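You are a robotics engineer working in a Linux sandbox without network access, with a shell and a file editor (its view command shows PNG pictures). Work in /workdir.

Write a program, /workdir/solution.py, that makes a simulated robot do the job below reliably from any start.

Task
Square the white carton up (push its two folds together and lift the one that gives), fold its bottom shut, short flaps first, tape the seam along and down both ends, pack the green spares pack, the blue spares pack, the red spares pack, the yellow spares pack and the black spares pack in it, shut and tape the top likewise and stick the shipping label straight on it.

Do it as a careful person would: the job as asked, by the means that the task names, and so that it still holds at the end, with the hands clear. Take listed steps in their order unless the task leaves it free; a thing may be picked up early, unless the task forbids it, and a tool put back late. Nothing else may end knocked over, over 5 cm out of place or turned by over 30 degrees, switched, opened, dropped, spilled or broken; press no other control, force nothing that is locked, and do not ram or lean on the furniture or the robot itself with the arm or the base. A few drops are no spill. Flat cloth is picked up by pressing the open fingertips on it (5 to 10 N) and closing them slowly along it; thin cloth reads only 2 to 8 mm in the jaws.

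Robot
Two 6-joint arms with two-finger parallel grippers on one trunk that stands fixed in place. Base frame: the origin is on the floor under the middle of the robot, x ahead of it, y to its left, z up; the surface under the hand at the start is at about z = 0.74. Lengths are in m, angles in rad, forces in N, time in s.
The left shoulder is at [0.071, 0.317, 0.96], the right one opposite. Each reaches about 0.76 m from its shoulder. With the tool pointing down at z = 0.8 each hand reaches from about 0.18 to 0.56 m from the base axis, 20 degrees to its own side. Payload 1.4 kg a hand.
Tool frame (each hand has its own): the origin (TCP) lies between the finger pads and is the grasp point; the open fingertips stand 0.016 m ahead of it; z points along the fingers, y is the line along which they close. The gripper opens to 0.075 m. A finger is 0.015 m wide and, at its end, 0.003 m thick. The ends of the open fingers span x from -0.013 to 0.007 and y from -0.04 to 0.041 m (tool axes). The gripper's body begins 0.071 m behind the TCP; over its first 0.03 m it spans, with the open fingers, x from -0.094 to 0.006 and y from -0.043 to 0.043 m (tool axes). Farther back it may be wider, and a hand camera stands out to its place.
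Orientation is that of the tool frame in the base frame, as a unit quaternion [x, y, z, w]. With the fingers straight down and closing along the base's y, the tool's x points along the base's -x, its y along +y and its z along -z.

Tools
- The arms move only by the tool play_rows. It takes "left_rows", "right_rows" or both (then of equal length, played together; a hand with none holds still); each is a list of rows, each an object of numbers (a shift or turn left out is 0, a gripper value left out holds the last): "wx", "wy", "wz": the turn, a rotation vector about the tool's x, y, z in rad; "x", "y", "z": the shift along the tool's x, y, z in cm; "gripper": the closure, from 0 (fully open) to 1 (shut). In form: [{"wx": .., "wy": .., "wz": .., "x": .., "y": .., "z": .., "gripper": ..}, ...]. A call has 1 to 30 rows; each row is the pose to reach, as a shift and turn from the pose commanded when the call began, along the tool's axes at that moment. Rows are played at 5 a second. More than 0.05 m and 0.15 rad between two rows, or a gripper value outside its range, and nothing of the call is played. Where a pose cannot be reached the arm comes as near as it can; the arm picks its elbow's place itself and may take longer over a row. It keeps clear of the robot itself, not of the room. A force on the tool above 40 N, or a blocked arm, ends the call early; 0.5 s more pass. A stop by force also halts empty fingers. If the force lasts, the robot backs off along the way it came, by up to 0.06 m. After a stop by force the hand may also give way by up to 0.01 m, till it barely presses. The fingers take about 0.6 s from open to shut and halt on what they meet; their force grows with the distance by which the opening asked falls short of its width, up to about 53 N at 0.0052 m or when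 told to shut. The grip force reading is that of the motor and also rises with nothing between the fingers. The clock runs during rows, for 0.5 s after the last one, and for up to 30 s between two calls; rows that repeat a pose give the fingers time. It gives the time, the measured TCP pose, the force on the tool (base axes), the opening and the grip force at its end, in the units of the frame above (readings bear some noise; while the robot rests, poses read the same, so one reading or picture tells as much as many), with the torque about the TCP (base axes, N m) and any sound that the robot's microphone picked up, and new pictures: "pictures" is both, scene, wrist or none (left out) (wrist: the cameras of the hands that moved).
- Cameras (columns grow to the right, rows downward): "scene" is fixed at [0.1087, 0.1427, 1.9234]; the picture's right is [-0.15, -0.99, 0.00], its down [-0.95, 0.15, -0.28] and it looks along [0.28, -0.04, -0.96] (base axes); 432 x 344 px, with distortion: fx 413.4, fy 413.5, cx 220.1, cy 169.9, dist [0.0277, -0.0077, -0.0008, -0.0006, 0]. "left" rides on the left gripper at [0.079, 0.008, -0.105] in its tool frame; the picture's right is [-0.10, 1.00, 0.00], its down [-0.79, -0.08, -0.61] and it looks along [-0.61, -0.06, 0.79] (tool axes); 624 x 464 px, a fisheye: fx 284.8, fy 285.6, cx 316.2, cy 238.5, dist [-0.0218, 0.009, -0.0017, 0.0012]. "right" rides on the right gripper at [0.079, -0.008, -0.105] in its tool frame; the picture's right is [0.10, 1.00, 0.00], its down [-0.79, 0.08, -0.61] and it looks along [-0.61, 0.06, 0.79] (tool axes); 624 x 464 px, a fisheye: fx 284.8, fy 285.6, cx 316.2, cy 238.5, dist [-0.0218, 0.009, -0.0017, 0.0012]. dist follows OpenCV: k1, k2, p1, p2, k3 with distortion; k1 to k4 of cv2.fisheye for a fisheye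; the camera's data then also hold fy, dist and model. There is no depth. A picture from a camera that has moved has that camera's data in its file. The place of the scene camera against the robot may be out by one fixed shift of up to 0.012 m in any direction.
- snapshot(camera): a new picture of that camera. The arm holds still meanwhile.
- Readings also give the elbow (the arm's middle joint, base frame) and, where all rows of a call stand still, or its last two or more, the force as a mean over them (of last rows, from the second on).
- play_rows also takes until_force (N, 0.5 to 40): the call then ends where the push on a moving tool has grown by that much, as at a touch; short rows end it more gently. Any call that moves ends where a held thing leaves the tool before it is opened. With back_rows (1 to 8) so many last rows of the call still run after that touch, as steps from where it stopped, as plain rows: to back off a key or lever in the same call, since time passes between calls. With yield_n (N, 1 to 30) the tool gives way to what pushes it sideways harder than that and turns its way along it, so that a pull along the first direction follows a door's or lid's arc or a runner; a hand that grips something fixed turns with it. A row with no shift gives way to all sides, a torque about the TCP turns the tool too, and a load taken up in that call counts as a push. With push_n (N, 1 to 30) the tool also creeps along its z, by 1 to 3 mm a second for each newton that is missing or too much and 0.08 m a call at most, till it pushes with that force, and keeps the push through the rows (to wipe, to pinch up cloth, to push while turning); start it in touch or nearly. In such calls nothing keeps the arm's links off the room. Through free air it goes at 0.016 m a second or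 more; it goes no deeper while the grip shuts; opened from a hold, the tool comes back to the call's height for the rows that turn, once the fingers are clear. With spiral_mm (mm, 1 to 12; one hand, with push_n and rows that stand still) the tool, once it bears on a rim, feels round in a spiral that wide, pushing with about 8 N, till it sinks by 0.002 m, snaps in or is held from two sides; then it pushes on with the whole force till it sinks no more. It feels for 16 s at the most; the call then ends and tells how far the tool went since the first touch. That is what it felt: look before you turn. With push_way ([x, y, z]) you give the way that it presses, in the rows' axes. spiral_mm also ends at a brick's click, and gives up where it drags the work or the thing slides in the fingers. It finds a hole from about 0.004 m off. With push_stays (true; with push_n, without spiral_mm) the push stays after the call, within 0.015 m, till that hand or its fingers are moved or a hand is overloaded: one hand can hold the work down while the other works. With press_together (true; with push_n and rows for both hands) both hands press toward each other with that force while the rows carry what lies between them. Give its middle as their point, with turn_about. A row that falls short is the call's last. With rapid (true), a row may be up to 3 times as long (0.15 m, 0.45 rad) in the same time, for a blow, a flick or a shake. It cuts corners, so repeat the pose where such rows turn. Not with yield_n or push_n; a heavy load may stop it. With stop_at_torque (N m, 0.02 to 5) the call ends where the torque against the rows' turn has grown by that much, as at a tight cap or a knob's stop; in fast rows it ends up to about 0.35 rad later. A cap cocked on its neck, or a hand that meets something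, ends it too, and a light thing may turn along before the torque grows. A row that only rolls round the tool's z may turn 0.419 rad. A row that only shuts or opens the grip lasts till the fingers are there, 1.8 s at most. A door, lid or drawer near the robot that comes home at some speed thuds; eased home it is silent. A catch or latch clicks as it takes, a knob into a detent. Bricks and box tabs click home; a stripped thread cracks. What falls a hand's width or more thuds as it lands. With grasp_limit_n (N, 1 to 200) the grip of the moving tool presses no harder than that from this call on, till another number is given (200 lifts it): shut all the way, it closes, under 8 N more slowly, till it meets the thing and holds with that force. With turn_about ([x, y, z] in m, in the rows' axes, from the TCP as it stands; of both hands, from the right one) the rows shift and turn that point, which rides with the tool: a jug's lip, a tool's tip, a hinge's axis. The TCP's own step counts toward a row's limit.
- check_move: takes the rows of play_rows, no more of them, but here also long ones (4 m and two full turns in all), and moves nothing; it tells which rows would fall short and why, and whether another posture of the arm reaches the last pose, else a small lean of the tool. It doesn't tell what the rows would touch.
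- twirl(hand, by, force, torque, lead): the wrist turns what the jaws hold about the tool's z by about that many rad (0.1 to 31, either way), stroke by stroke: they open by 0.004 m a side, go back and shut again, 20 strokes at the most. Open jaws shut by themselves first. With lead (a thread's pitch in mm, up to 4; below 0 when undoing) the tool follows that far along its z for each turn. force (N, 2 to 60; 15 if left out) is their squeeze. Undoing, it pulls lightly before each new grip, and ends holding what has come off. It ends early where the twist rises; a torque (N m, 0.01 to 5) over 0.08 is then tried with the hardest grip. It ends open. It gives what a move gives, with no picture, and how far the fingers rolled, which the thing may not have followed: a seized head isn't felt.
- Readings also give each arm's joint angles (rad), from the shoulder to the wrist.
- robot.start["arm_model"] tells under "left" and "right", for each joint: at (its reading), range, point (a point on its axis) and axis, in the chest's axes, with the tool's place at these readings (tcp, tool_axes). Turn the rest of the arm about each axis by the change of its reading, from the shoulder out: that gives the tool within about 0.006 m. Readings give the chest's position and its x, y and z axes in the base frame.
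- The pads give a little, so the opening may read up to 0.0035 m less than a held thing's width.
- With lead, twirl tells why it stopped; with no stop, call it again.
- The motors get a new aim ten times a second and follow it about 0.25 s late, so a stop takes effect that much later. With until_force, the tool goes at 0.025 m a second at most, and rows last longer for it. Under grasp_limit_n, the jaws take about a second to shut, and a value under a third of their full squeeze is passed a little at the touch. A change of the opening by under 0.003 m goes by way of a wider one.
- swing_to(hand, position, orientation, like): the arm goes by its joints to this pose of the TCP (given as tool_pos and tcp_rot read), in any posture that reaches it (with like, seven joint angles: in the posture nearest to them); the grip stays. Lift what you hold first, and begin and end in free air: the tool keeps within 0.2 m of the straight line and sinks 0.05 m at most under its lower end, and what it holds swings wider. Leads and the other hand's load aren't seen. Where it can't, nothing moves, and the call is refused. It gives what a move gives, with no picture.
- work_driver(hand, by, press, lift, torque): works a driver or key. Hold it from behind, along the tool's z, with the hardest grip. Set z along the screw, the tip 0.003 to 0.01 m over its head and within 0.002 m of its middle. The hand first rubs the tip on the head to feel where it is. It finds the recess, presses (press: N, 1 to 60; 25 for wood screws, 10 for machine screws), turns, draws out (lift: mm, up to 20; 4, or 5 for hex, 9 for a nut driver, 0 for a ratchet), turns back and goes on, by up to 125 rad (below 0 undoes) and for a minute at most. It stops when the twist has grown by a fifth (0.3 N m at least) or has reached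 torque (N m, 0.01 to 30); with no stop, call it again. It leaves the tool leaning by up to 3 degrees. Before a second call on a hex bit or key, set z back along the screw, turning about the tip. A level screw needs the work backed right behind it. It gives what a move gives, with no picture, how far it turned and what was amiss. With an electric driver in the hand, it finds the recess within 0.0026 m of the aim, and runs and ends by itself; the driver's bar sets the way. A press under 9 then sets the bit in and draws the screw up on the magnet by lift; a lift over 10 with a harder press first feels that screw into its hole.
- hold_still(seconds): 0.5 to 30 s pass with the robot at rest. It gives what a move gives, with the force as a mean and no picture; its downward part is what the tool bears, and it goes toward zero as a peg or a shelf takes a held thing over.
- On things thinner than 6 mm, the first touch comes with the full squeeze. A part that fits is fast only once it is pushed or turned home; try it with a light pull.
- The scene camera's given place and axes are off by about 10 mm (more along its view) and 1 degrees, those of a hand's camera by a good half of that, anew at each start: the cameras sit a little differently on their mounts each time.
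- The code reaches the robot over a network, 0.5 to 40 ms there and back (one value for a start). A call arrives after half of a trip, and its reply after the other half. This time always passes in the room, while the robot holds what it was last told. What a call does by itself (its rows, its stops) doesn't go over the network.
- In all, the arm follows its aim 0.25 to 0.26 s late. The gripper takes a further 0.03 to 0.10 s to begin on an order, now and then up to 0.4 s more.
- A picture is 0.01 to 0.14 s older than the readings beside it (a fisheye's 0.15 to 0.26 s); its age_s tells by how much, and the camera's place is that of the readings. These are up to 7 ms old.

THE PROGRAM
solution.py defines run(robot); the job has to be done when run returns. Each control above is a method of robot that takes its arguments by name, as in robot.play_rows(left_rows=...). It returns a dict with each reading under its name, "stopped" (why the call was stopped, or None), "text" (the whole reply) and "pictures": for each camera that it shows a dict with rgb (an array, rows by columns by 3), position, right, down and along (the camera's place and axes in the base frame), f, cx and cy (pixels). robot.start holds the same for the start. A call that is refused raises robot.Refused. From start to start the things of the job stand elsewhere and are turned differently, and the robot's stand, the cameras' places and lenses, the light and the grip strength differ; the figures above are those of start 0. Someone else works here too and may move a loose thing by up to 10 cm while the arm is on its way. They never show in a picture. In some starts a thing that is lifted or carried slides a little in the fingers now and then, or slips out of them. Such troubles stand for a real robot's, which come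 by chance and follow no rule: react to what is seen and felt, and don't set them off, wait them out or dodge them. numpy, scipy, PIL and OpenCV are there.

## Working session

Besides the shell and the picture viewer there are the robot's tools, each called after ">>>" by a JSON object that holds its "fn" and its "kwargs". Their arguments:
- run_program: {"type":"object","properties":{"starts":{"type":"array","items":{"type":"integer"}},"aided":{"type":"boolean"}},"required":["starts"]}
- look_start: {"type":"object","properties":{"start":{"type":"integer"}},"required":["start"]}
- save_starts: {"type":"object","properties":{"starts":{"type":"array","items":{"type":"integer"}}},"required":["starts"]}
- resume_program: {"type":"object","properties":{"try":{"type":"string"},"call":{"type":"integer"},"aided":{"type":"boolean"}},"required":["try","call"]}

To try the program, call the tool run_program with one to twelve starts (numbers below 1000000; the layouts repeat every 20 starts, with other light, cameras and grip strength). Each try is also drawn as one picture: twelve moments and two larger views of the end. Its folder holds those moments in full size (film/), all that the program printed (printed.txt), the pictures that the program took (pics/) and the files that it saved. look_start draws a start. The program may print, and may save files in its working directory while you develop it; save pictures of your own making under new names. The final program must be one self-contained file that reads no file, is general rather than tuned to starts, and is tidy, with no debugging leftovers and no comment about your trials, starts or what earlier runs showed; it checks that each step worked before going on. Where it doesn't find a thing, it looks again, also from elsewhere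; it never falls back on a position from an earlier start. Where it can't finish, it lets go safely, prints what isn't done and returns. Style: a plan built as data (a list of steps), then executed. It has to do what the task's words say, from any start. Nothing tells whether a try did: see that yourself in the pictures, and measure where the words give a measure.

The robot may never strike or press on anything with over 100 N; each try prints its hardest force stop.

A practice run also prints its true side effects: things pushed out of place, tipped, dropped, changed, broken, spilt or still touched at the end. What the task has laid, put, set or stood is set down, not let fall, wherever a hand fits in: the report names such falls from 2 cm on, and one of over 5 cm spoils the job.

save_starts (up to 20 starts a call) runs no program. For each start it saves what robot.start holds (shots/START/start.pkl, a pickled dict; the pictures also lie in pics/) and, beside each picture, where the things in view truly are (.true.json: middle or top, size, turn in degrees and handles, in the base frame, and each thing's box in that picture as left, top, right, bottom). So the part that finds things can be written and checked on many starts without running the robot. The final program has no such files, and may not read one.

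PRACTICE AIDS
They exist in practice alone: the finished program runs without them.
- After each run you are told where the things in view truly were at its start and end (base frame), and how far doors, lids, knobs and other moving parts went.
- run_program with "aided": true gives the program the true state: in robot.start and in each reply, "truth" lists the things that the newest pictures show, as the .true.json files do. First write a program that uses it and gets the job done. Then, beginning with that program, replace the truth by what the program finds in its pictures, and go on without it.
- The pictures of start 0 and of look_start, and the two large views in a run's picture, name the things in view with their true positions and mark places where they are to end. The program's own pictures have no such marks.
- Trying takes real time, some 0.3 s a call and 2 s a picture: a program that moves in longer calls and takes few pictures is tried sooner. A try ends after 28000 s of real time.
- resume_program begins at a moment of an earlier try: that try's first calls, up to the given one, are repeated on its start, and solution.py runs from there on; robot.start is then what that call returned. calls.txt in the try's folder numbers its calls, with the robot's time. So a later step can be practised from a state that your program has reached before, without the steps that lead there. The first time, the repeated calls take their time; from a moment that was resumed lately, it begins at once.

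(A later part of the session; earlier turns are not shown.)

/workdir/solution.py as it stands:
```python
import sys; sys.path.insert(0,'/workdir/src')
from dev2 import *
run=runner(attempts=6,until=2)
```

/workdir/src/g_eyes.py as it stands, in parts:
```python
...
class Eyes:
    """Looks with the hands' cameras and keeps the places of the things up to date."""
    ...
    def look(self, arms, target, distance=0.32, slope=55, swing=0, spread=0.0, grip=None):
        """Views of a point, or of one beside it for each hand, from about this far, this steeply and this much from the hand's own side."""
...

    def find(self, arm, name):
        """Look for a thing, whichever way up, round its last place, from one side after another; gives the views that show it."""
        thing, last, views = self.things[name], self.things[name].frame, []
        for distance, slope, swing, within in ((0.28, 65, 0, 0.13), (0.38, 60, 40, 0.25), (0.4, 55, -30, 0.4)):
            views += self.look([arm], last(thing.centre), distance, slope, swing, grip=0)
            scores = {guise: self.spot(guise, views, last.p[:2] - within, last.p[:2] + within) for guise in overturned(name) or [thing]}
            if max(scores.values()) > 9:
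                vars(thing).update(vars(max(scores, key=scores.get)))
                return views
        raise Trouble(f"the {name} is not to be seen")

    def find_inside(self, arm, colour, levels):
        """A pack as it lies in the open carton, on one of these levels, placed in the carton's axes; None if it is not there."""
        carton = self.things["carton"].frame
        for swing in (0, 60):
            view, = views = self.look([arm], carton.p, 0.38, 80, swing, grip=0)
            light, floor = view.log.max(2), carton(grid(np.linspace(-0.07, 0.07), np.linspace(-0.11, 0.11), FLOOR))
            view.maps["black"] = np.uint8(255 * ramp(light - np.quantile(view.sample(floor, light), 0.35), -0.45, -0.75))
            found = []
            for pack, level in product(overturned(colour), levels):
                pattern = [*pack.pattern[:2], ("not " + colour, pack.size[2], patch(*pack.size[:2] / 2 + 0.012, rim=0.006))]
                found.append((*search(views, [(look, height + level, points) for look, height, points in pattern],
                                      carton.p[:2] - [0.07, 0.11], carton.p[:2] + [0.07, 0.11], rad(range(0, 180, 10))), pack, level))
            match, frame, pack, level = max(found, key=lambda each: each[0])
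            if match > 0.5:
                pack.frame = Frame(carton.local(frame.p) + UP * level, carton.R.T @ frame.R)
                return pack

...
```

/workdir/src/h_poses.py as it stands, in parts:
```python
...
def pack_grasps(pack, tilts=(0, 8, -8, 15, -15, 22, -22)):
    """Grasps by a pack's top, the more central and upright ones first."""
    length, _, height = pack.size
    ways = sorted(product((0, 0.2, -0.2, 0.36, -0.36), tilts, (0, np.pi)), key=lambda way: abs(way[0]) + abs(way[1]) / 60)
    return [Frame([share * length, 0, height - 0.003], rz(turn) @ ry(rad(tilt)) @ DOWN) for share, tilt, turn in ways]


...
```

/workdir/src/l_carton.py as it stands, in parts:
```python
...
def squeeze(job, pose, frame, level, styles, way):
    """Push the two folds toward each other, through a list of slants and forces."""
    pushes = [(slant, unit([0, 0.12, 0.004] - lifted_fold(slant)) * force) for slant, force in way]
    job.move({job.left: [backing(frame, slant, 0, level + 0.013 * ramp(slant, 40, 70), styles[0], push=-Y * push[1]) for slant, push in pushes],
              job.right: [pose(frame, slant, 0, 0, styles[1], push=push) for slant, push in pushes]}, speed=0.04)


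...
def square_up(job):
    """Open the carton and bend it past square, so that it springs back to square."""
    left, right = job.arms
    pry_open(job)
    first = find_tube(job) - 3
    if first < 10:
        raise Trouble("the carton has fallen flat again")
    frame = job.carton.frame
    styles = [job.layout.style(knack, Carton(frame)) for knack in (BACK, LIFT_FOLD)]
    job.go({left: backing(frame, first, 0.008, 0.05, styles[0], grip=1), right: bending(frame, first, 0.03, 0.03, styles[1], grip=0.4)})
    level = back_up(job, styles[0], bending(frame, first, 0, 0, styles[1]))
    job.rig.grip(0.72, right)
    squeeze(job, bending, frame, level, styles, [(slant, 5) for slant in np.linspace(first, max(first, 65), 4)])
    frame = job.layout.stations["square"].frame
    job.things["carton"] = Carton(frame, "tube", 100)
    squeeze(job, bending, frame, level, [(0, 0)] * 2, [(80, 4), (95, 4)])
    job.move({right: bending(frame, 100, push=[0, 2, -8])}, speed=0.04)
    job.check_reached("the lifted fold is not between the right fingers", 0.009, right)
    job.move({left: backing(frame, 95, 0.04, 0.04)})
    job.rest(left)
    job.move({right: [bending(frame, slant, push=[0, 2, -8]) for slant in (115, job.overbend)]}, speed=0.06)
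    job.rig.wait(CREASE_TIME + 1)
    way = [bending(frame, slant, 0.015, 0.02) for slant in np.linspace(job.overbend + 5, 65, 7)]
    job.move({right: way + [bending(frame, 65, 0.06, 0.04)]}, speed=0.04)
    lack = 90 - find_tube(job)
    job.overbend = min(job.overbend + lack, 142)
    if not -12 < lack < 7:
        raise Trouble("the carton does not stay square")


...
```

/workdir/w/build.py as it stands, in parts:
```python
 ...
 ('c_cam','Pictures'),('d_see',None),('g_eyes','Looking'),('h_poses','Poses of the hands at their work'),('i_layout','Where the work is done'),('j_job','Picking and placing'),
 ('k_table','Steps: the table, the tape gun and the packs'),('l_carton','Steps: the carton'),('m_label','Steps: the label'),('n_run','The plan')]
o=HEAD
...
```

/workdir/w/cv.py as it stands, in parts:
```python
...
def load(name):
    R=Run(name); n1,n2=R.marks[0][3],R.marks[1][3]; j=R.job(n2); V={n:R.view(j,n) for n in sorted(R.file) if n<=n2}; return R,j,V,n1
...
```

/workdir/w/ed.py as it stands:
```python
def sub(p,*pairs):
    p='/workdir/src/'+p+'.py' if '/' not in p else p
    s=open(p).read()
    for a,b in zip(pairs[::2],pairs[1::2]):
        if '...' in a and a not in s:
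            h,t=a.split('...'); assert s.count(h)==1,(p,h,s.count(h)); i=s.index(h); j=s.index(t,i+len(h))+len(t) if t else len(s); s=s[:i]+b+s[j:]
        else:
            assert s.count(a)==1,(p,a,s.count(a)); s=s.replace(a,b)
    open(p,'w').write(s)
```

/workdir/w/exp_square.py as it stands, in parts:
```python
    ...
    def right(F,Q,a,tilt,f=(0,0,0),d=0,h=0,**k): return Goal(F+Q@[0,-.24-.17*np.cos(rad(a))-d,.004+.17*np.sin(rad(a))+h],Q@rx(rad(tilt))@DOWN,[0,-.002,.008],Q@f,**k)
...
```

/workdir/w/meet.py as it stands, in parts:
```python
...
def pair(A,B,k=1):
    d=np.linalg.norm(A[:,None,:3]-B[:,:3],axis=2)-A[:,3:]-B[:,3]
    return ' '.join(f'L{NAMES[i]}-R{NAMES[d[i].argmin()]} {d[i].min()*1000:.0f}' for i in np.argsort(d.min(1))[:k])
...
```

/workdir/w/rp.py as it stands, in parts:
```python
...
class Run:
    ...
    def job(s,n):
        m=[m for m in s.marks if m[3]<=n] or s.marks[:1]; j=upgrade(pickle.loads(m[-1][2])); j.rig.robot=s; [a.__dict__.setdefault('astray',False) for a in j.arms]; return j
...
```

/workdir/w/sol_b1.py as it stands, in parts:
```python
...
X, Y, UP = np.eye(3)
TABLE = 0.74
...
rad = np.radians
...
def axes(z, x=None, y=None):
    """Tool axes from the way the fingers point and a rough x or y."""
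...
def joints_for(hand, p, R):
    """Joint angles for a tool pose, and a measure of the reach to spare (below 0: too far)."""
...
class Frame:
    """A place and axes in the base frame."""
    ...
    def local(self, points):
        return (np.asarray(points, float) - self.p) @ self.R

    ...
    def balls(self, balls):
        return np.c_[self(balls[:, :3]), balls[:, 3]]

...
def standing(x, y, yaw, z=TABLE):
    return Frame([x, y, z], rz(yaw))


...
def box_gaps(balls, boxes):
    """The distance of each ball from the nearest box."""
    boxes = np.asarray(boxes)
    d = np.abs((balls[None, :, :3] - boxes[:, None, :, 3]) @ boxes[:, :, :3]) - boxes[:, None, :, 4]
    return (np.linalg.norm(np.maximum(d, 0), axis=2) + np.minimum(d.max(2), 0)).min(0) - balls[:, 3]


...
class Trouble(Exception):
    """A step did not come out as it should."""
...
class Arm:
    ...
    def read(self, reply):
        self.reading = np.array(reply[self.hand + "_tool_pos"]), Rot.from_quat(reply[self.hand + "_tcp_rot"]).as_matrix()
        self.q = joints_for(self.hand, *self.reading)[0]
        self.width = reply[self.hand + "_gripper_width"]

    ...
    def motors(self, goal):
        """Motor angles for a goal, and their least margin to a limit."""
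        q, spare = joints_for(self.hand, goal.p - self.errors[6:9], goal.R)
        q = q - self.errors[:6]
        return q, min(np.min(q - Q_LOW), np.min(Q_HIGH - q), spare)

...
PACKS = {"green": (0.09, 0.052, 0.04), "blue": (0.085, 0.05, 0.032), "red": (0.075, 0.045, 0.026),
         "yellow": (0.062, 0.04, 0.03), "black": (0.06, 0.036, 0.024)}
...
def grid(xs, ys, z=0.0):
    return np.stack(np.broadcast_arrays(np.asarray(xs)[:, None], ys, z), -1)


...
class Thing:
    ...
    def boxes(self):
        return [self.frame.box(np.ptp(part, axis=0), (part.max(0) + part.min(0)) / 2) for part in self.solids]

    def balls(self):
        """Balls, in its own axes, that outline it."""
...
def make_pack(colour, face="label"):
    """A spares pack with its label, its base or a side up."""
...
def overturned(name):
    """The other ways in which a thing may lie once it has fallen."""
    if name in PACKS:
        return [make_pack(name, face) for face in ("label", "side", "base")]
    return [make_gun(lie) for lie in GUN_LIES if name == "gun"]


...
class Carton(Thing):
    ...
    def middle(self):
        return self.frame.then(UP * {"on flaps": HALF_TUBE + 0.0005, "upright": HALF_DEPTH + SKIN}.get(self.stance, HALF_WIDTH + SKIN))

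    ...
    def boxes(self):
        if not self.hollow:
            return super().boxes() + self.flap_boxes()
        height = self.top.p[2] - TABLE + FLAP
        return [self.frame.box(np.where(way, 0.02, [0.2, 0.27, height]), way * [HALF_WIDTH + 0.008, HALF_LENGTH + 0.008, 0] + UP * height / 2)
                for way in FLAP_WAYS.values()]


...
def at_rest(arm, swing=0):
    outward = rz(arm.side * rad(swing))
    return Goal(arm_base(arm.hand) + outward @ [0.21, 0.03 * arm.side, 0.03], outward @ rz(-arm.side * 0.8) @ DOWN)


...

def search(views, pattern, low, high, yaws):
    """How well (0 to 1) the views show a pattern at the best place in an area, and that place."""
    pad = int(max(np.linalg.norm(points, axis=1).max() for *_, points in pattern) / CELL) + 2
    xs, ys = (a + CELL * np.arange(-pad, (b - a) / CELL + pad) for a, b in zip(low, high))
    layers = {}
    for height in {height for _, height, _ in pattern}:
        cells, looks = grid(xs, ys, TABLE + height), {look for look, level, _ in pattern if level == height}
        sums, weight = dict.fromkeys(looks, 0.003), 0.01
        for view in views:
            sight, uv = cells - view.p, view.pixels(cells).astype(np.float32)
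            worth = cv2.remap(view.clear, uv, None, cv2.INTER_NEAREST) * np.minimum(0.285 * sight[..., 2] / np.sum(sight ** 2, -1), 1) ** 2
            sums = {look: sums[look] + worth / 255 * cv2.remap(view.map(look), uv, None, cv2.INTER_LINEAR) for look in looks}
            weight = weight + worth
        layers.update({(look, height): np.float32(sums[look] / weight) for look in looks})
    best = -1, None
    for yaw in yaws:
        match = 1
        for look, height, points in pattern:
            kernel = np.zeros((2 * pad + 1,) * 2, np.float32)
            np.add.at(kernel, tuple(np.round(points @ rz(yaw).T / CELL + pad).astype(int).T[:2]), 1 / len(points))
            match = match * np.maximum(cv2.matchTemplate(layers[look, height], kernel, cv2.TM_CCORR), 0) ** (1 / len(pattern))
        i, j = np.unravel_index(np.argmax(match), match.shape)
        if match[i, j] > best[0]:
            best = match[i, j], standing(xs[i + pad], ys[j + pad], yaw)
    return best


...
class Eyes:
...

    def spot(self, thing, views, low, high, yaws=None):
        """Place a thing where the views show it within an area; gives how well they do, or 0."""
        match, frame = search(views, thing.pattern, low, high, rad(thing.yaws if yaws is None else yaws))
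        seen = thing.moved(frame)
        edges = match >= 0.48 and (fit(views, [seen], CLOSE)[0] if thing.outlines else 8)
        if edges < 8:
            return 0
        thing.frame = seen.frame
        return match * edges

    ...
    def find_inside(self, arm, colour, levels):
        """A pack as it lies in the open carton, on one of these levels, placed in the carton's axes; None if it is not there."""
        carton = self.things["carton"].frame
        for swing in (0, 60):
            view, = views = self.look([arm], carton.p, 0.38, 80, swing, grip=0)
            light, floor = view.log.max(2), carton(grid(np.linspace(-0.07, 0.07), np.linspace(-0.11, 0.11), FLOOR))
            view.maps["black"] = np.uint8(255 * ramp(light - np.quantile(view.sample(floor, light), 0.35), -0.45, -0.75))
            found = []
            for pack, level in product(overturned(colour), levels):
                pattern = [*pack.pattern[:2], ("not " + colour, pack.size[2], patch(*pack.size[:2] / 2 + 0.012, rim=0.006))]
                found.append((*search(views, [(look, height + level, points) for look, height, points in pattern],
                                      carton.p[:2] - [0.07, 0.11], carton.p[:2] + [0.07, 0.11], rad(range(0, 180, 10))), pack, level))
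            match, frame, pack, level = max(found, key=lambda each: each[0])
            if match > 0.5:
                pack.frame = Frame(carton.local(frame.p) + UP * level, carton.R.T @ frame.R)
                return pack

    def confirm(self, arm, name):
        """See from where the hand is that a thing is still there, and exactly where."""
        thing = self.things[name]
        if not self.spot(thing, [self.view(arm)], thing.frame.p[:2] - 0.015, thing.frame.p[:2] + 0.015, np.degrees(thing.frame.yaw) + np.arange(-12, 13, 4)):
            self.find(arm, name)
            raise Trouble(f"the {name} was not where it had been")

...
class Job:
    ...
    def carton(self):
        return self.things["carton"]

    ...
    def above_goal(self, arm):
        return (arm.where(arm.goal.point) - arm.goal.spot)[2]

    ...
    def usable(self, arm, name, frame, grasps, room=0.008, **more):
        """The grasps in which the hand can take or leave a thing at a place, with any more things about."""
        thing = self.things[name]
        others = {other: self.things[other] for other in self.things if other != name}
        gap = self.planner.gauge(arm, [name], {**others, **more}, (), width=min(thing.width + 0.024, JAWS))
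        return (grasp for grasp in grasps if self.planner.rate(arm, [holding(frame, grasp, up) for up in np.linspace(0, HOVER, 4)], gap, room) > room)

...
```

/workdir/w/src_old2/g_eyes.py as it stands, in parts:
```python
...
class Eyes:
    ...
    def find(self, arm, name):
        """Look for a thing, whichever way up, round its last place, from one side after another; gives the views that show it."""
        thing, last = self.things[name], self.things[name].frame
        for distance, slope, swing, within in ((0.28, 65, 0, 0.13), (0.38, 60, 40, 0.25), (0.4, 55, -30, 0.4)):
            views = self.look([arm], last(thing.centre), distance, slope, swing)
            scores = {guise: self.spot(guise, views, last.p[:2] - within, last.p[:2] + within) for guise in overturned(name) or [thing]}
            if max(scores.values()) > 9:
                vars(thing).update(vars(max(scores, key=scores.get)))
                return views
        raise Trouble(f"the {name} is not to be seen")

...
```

```bash
cd /workdir/w; cp sol_b1.py ../solution.py; grep -n "def standing" -A2 ../src/*.py; grep -n "^PACKS\|^FLOOR\|FLOOR =" ../src/*.py | cut -c1-250; cat > e1.py <<'E'
from ed import *
sub('d_see','''def search(views, pattern, low, high, yaws):''','''def search(views, pattern, low, high, yaws, level=TABLE):''',
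'''grid(xs, ys, TABLE + height), {look for look, level, _ in pattern if level == height}''','''grid(xs, ys, level + height), {look for look, other, _ in pattern if other == height}''',
'''standing(xs[i + pad], ys[j + pad], yaw)''','''standing(xs[i + pad], ys[j + pad], yaw, level)''')
sub('g_eyes','''def spot(self, thing, views, low, high, yaws=None):''','''def spot(self, thing, views, low, high, level=TABLE, yaws=None):''',
'''rad(thing.yaws if yaws is None else yaws))''','''rad(thing.yaws if yaws is None else yaws), level)''',
'''                found.append((*search(views, [(look, height + level, points) for look, height, points in pattern],
                                      carton.p[:2] - [0.07, 0.11], carton.p[:2] + [0.07, 0.11], rad(range(0, 180, 10))), pack, level))
            match, frame, pack, level = max(found, key=lambda each: each[0])
''','''                found.append((*search(views, pattern, carton.p[:2] - [0.07, 0.11], carton.p[:2] + [0.07, 0.11], rad(range(0, 180, 10)), TABLE + level), pack))
            match, frame, pack = max(found, key=lambda each: each[0])
''','''Frame(carton.local(frame.p) + UP * level,''','''Frame(carton.local(frame.p),''',
'''        thing = self.things[name]
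        if not self.spot(thing, [self.view(arm)], thing.frame.p[:2] - 0.015, thing.frame.p[:2] + 0.015, np.degrees(thing.frame.yaw) + np.arange(-12, 13, 4)):
''','''        thing, last = self.things[name], self.things[name].frame
        if not self.spot(thing, [self.view(arm)], last.p[:2] - 0.015, last.p[:2] + 0.015, last.p[2], np.degrees(last.yaw) + np.arange(-12, 13, 4)):
''')
E
python e1.py; cat > pp.py <<'E'
from rp import *
R=Run('118_start137'); j=R.job(999); a=j.left
d='/workdir/runs/116_start137'
sn=[int(l.split()[0]) for l in open(d+'/calls.txt') if 'snapshot' in l]; fs=sorted(glob.glob(d+'/pics/*.png'),key=lambda f:int(os.path.basename(f).split('_')[0]))[-len(sn):]; F=dict(zip(sn,fs))
def view(n):
    f=F[n]; R.pic=c=json.load(open(f[:-4]+'.json')); c['rgb']=cv2.imread(f)[...,::-1]; c.setdefault('f',c.get('fx'))
    Rt=axes(np.array(c['along']),np.array(c['right']))@a.eye[1].T; a.q=joints_for('left',np.array(c['position'])-Rt@a.eye[0],Rt)[0]; a.width=.075
    j.right.q=j.right.motors(at_rest(j.right))[0]; j.rig.settled=True; return j.eyes.view(a)
if __name__=='__main__':
  v=view(332 if 332 in F else [k for k in F if 330<k<336][0])
  for c in PACKS: print(c,round(j.eyes.spot(j.things[c],[v,view(367)][:1 if c in('green','red') else 2],(0.15,0.1),(.7,.8)),1),j.things[c].frame.p.round(3))
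  for ns in ((353,),(353,359),(367,),(374,),(387,),(387,393),(402,),(405,)):
    if ns[0] not in F: continue
    V=[view(n) for n in ns]
    for c,mid in (('green',j.things['red'].frame.p[:2]),('blue',j.things['blue'].frame.p[:2])):
      o=f'{ns} {c}'
      for lv in (0,.026):
        g=make_pack(c); m=search(V,g.pattern,mid-.1,mid+.1,rad(g.yaws),TABLE+lv)[0]; s=j.eyes.spot(g,V,mid-.1,mid+.1,TABLE+lv)
        o+=f' | {m:.2f} {s:.1f} '+(f'{(g.frame.p[:2]-mid).round(3)} gap {box_gaps(standing(*g.frame.p[:2],g.frame.yaw).balls(g.balls()),j.things["red"].boxes()).min():.3f}' if s else '')
      print(o)
E
python pp.py
```

```text
../src/b_body.py:48:def standing(x, y, yaw, z=TABLE):
../src/b_body.py-49-    return Frame([x, y, z], rz(yaw))
../src/b_body.py-50-
../src/e_world.py:5:SHORT_HINGE, FLOOR = -0.0035, 0.009
../src/e_world.py:7:PACKS = {"green": (0.09, 0.052, 0.04), "blue": (0.085, 0.05, 0.032), "red": (0.075, 0.045, 0.026),
green 33.8 [0.381 0.523 0.74 ]
blue 65.5 [0.329 0.348 0.74 ]
red 13.1 [0.473 0.454 0.74 ]
yellow 50.7 [0.404 0.424 0.74 ]
black 15.5 [0.354 0.273 0.74 ]
(353,) green | 0.67 18.9 [-0.01   0.025] gap -0.026 | 0.64 19.9 [-0.019  0.024] gap -0.026
(353,) blue | 0.42 0.0  | 0.41 0.0 
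(353, 359) green | 0.73 40.7 [-0.011  0.026] gap -0.026 | 0.66 35.4 [-0.02   0.024] gap -0.026
(353, 359) blue | 0.91 35.5 [-0.001 -0.001] gap 0.113 | 0.80 12.0 [0.005 0.013] gap 0.101
(367,) green | 0.72 15.1 [-0.008  0.034] gap -0.025 | 0.68 17.0 [-0.015  0.034] gap -0.026
(367,) blue | 0.87 31.3 [ 0.001 -0.   ] gap 0.111 | 0.70 12.6 [0.012 0.018] gap 0.092
(374,) green | 0.25 0.0  | 0.28 0.0 
(374,) blue | 0.21 0.0  | 0.22 0.0 
(387,) green | 0.62 11.2 [-0.006 -0.021] gap -0.026 | 0.60 14.4 [-0.005 -0.015] gap -0.026
(387,) blue | 0.66 11.8 [-0.004 -0.004] gap 0.117 | 0.60 8.5 [0.007 0.011] gap 0.100
(387, 393) green | 0.51 12.7 [-0.004 -0.018] gap -0.026 | 0.58 21.3 [-0.004 -0.015] gap -0.026
(387, 393) blue | 0.81 33.1 [-0.002 -0.   ] gap 0.114 | 0.77 22.5 [0.005 0.012] gap 0.101
(402,) green | 0.53 9.5 [ 0.004 -0.01 ] gap -0.026 | 0.53 8.5 [-0.004 -0.015] gap -0.026
(402,) blue | 0.85 27.3 [-0.002 -0.   ] gap 0.113 | 0.77 11.6 [0.007 0.012] gap 0.100
```

```bash
cd /workdir/w; grep -n "^import\|^from" ../src/a_base.py ../src/e_world.py; cat > e1.py <<'E'
from ed import *
sub('g_eyes','''                vars(thing).update(vars(max(scores, key=scores.get)))
                return views
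        raise Trouble(f"the {name} is not to be seen")
''','''                vars(thing).update(vars(max(scores, key=scores.get)))
                self.perch(thing, views, max(scores.values()))
                return views
        raise Trouble(f"the {name} is not to be seen")

    def perch(self, thing, views, score):
        """Place a thing that seems to share its room with a pack on top of that, if the views show it about as well there."""
        low = thing.frame
        for pack in {self.things.get(colour) for colour in PACKS} - {None, thing}:
            if box_gaps(low.balls(thing.balls()), pack.boxes()).min() < -0.012:
                if self.spot(thing, views, low.p[:2] - 0.025, low.p[:2] + 0.025, pack.frame(pack.size)[2]) > 0.8 * score:
                    return
                thing.frame = low
''')
sub('l_carton','''    squeeze(job, bending, frame, level, [(0, 0)] * 2, [(80, 4), (95, 4)])
''','''    level += 1.5 * max(-job.above_goal(left), 0)
    squeeze(job, bending, frame, level, [(0, 0)] * 2, [(80, 4), (95, 4)])
''')
E
python e1.py; cat > t1.py <<'E'
from pp import *
j.things['red'].frame=standing(.473,.454,0); j.eyes.spot(j.things['red'],[view([k for k in F if 330<k<336][0])],(0.15,0.1),(.7,.8))
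for ns in ((350,353),(359,),(384,387),(393,),(402,402)):
    it=iter(ns); j.eyes.look=lambda *a,**k:[view(next(it))]; j.things['green'].frame=standing(.45,.47,0)
    try: j.eyes.find(a,'green'); print(ns,j.things['green'].frame.p.round(3), len(list(j.usable(a,'green',j.things['green'].frame,pack_grasps(j.things['green'])))))
    except Exception as e: print(ns,repr(e))
E
python t1.py; timeout 200 python dry2.py 2 11 17 18 | cut -c1-250; python build.py; cp ../solution.py sol_b2.py
```

```text
../src/a_base.py:1:import re
../src/a_base.py:2:from contextlib import suppress
../src/a_base.py:3:from copy import deepcopy
../src/a_base.py:4:from itertools import chain, product
../src/a_base.py:6:import numpy as np
../src/a_base.py:7:import cv2
../src/a_base.py:8:from scipy.spatial.transform import Rotation as Rot
../src/e_world.py:1:from b_body import *
(350, 353) [0.461 0.482 0.74 ] 5
(359,) [0.451 0.477 0.766] 22
(384, 387) StopIteration()
(393,) [0.491 0.444 0.74 ] 6
(402, 402) [0.469 0.438 0.766] 21
2: [2 37s sim 13]p(39,28,21) s(42,8,0) t(40,4,0) b(47,-4,10) p(44,8,0) t(47,-8,4) l(48,8,0) G(49,-39,60) spare 0.002 DONE sim 899 calls 347 cpu 76
   clamp:110 r hit 0.001; clamp:112 r hit 0.002; slide:162 r box 0.0
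11:p(39,3,15) s(42,0,0) t(42,0,0) b(47,-8,4) p(44,8,0) t(47,-11,0) l(42,0,0) G(37,-39,-100) spare 0.035 DONE sim 856 calls 338 cpu 30
   
17:p(39,6,9) s(42,0,0) t(42,0,0) b(47,-8,4) p(44,8,0) t(47,-11,0) l(42,0,0) G(44,-37,-120) spare 0.036 DONE sim 863 calls 336 cpu 29
   
18:p(35,9,0) s(42,0,0) t(42,0,0) b(47,-8,4) p(44,8,0) t(47,-11,0) l(42,0,0) G(26,-33,-100) spare 0.060 DONE sim 848 calls 328 cpu 29
   
lines 2545 longest 165 twice set() unused []
```

```bash
cd /workdir/w; python - <<'E'
import re
s=open('/workdir/src/g_eyes.py').read()
a=s.index('    def find(self, arm, name):'); b=s.index('    def find_inside(')
s=s[:a]+'''    def likeliest(self, name, views, middle, within, level=TABLE):
        """A thing the way up that the views show best round a point, and how well they do."""
        guises = overturned(name) or [deepcopy(self.things[name])]
        return max(((guise, self.spot(guise, views, middle[:2] - within, middle[:2] + within, level)) for guise in guises), key=lambda pair: pair[1])

    def find(self, arm, name):
        """Look for a thing round its last place, on the table or on a pack, from one side after another; gives the views that show it."""
        thing, last, views = self.things[name], self.things[name].frame, []
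        for distance, slope, swing, within in ((0.28, 65, 0, 0.13), (0.38, 60, 40, 0.25), (0.4, 55, -30, 0.4)):
            views += self.look([arm], last(thing.centre), distance, slope, swing, grip=0)
            seen, score = self.likeliest(name, views, last.p, within)
            for pack in {self.things.get(colour) for colour in PACKS} - {None, thing}:
                if score and box_gaps(seen.frame.balls(seen.balls()), pack.boxes()).min() < -0.012:
                    perched = self.likeliest(name, views, seen.frame.p, 0.025, pack.frame(pack.size)[2])
                    seen, score = perched if perched[1] > 0.75 * score else (seen, score)
            if score > 9:
                vars(thing).update(vars(seen))
                return views
        raise Trouble(f"the {name} is not to be seen")

'''+s[b:]
open('/workdir/src/g_eyes.py','w').write(s)
E
sed -i "s/frame.p.round(3), len/frame.p.round(3), j.things['green'].size, len/; s/(384,387),/(384,387,393),/" t1.py; python t1.py
```

```text
(350, 353) [0.461 0.482 0.74 ] [0.09  0.052 0.04 ] 5
(359,) [0.451 0.477 0.766] [0.09  0.052 0.04 ] 22
(384, 387, 393) [0.469 0.438 0.766] [0.09  0.052 0.04 ] 22
(393,) [0.491 0.444 0.74 ] [0.09  0.052 0.04 ] 6
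(402, 402) [0.469 0.438 0.766] [0.09  0.052 0.04 ] 21
```

```bash
cd /workdir/w; cat >> t1.py <<'E'
l0=Eyes.likeliest
def l(e,*a): r=l0(e,*a); print('   ',a[3:],r[0].size,r[0].frame.p.round(3),round(r[1],1),round(box_gaps(r[0].frame.balls(r[0].balls()),j.things['red'].boxes()).min(),3)); return r
Eyes.likeliest=l
for ns in ((350,353),(393,)):
    it=iter(ns); j.eyes.look=lambda *a,**k:[view(next(it))]; j.things['green'].frame=standing(.45,.47,0); j.eyes.find(a,'green')
E
python t1.py | tail -n +6
```

```text
    (0.13,) [0.09  0.052 0.04 ] [0.461 0.482 0.74 ] 9.5 -0.026
    (0.025, np.float64(0.766)) [0.09  0.052 0.04 ] [0.45  0.479 0.766] 6.5 0.0
    (0.13,) [0.09  0.052 0.04 ] [0.491 0.444 0.74 ] 15.5 -0.026
    (0.025, np.float64(0.766)) [0.09  0.052 0.04 ] [0.467 0.438 0.766] 9.7 0.0
```

```bash
cd /workdir/w; cat > e1.py <<'E'
from ed import *
sub('g_eyes','''.min() < -0.012:
                    perched = self.likeliest(name, views, seen.frame.p, 0.025, pack.frame(pack.size)[2])
                    seen, score = perched if perched[1] > 0.75 * score else (seen, score)
''','''.min() < -0.016:
                    perched, perched_score = self.likeliest(name, views, seen.frame.p, 0.025, pack.frame(pack.size)[2])
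                    seen = perched if perched_score > score / 2 else seen
''')
E
python e1.py; python t1.py | head -5; timeout 200 python dry2.py 14 16 | cut -c1-250; python build.py; cp ../solution.py sol_b2.py
```

```text
(350, 353) [0.45  0.479 0.766] [0.09  0.052 0.04 ] 22
(359,) [0.451 0.477 0.766] [0.09  0.052 0.04 ] 22
(384, 387, 393) [0.468 0.44  0.766] [0.09  0.052 0.04 ] 21
(393,) [0.467 0.438 0.766] [0.09  0.052 0.04 ] 21
(402, 402) [0.469 0.438 0.766] [0.09  0.052 0.04 ] 21
14: [3 17s sim 130]p(40,5,7) s(42,0,0) t(42,0,0) b(47,-8,4) p(44,8,0) t(47,-11,0) l(42,0,0) G(44,-39,-110) spare 0.036 DONE sim 964 calls 379 cpu 43
   unclamp:117 l hit 0.003
16: [2 15s sim 12] [3 26s sim 204]p(48,16,20) s(44,8,0) t(42,0,0) b(45,-8,4) p(44,8,0) t(45,-10,0) l(42,0,0) G(47,-43,70) spare 0.008 DONE sim 1015 calls 390 cpu 67
   slide:162 r box -0.011
lines 2544 longest 165 twice set() unused []
```

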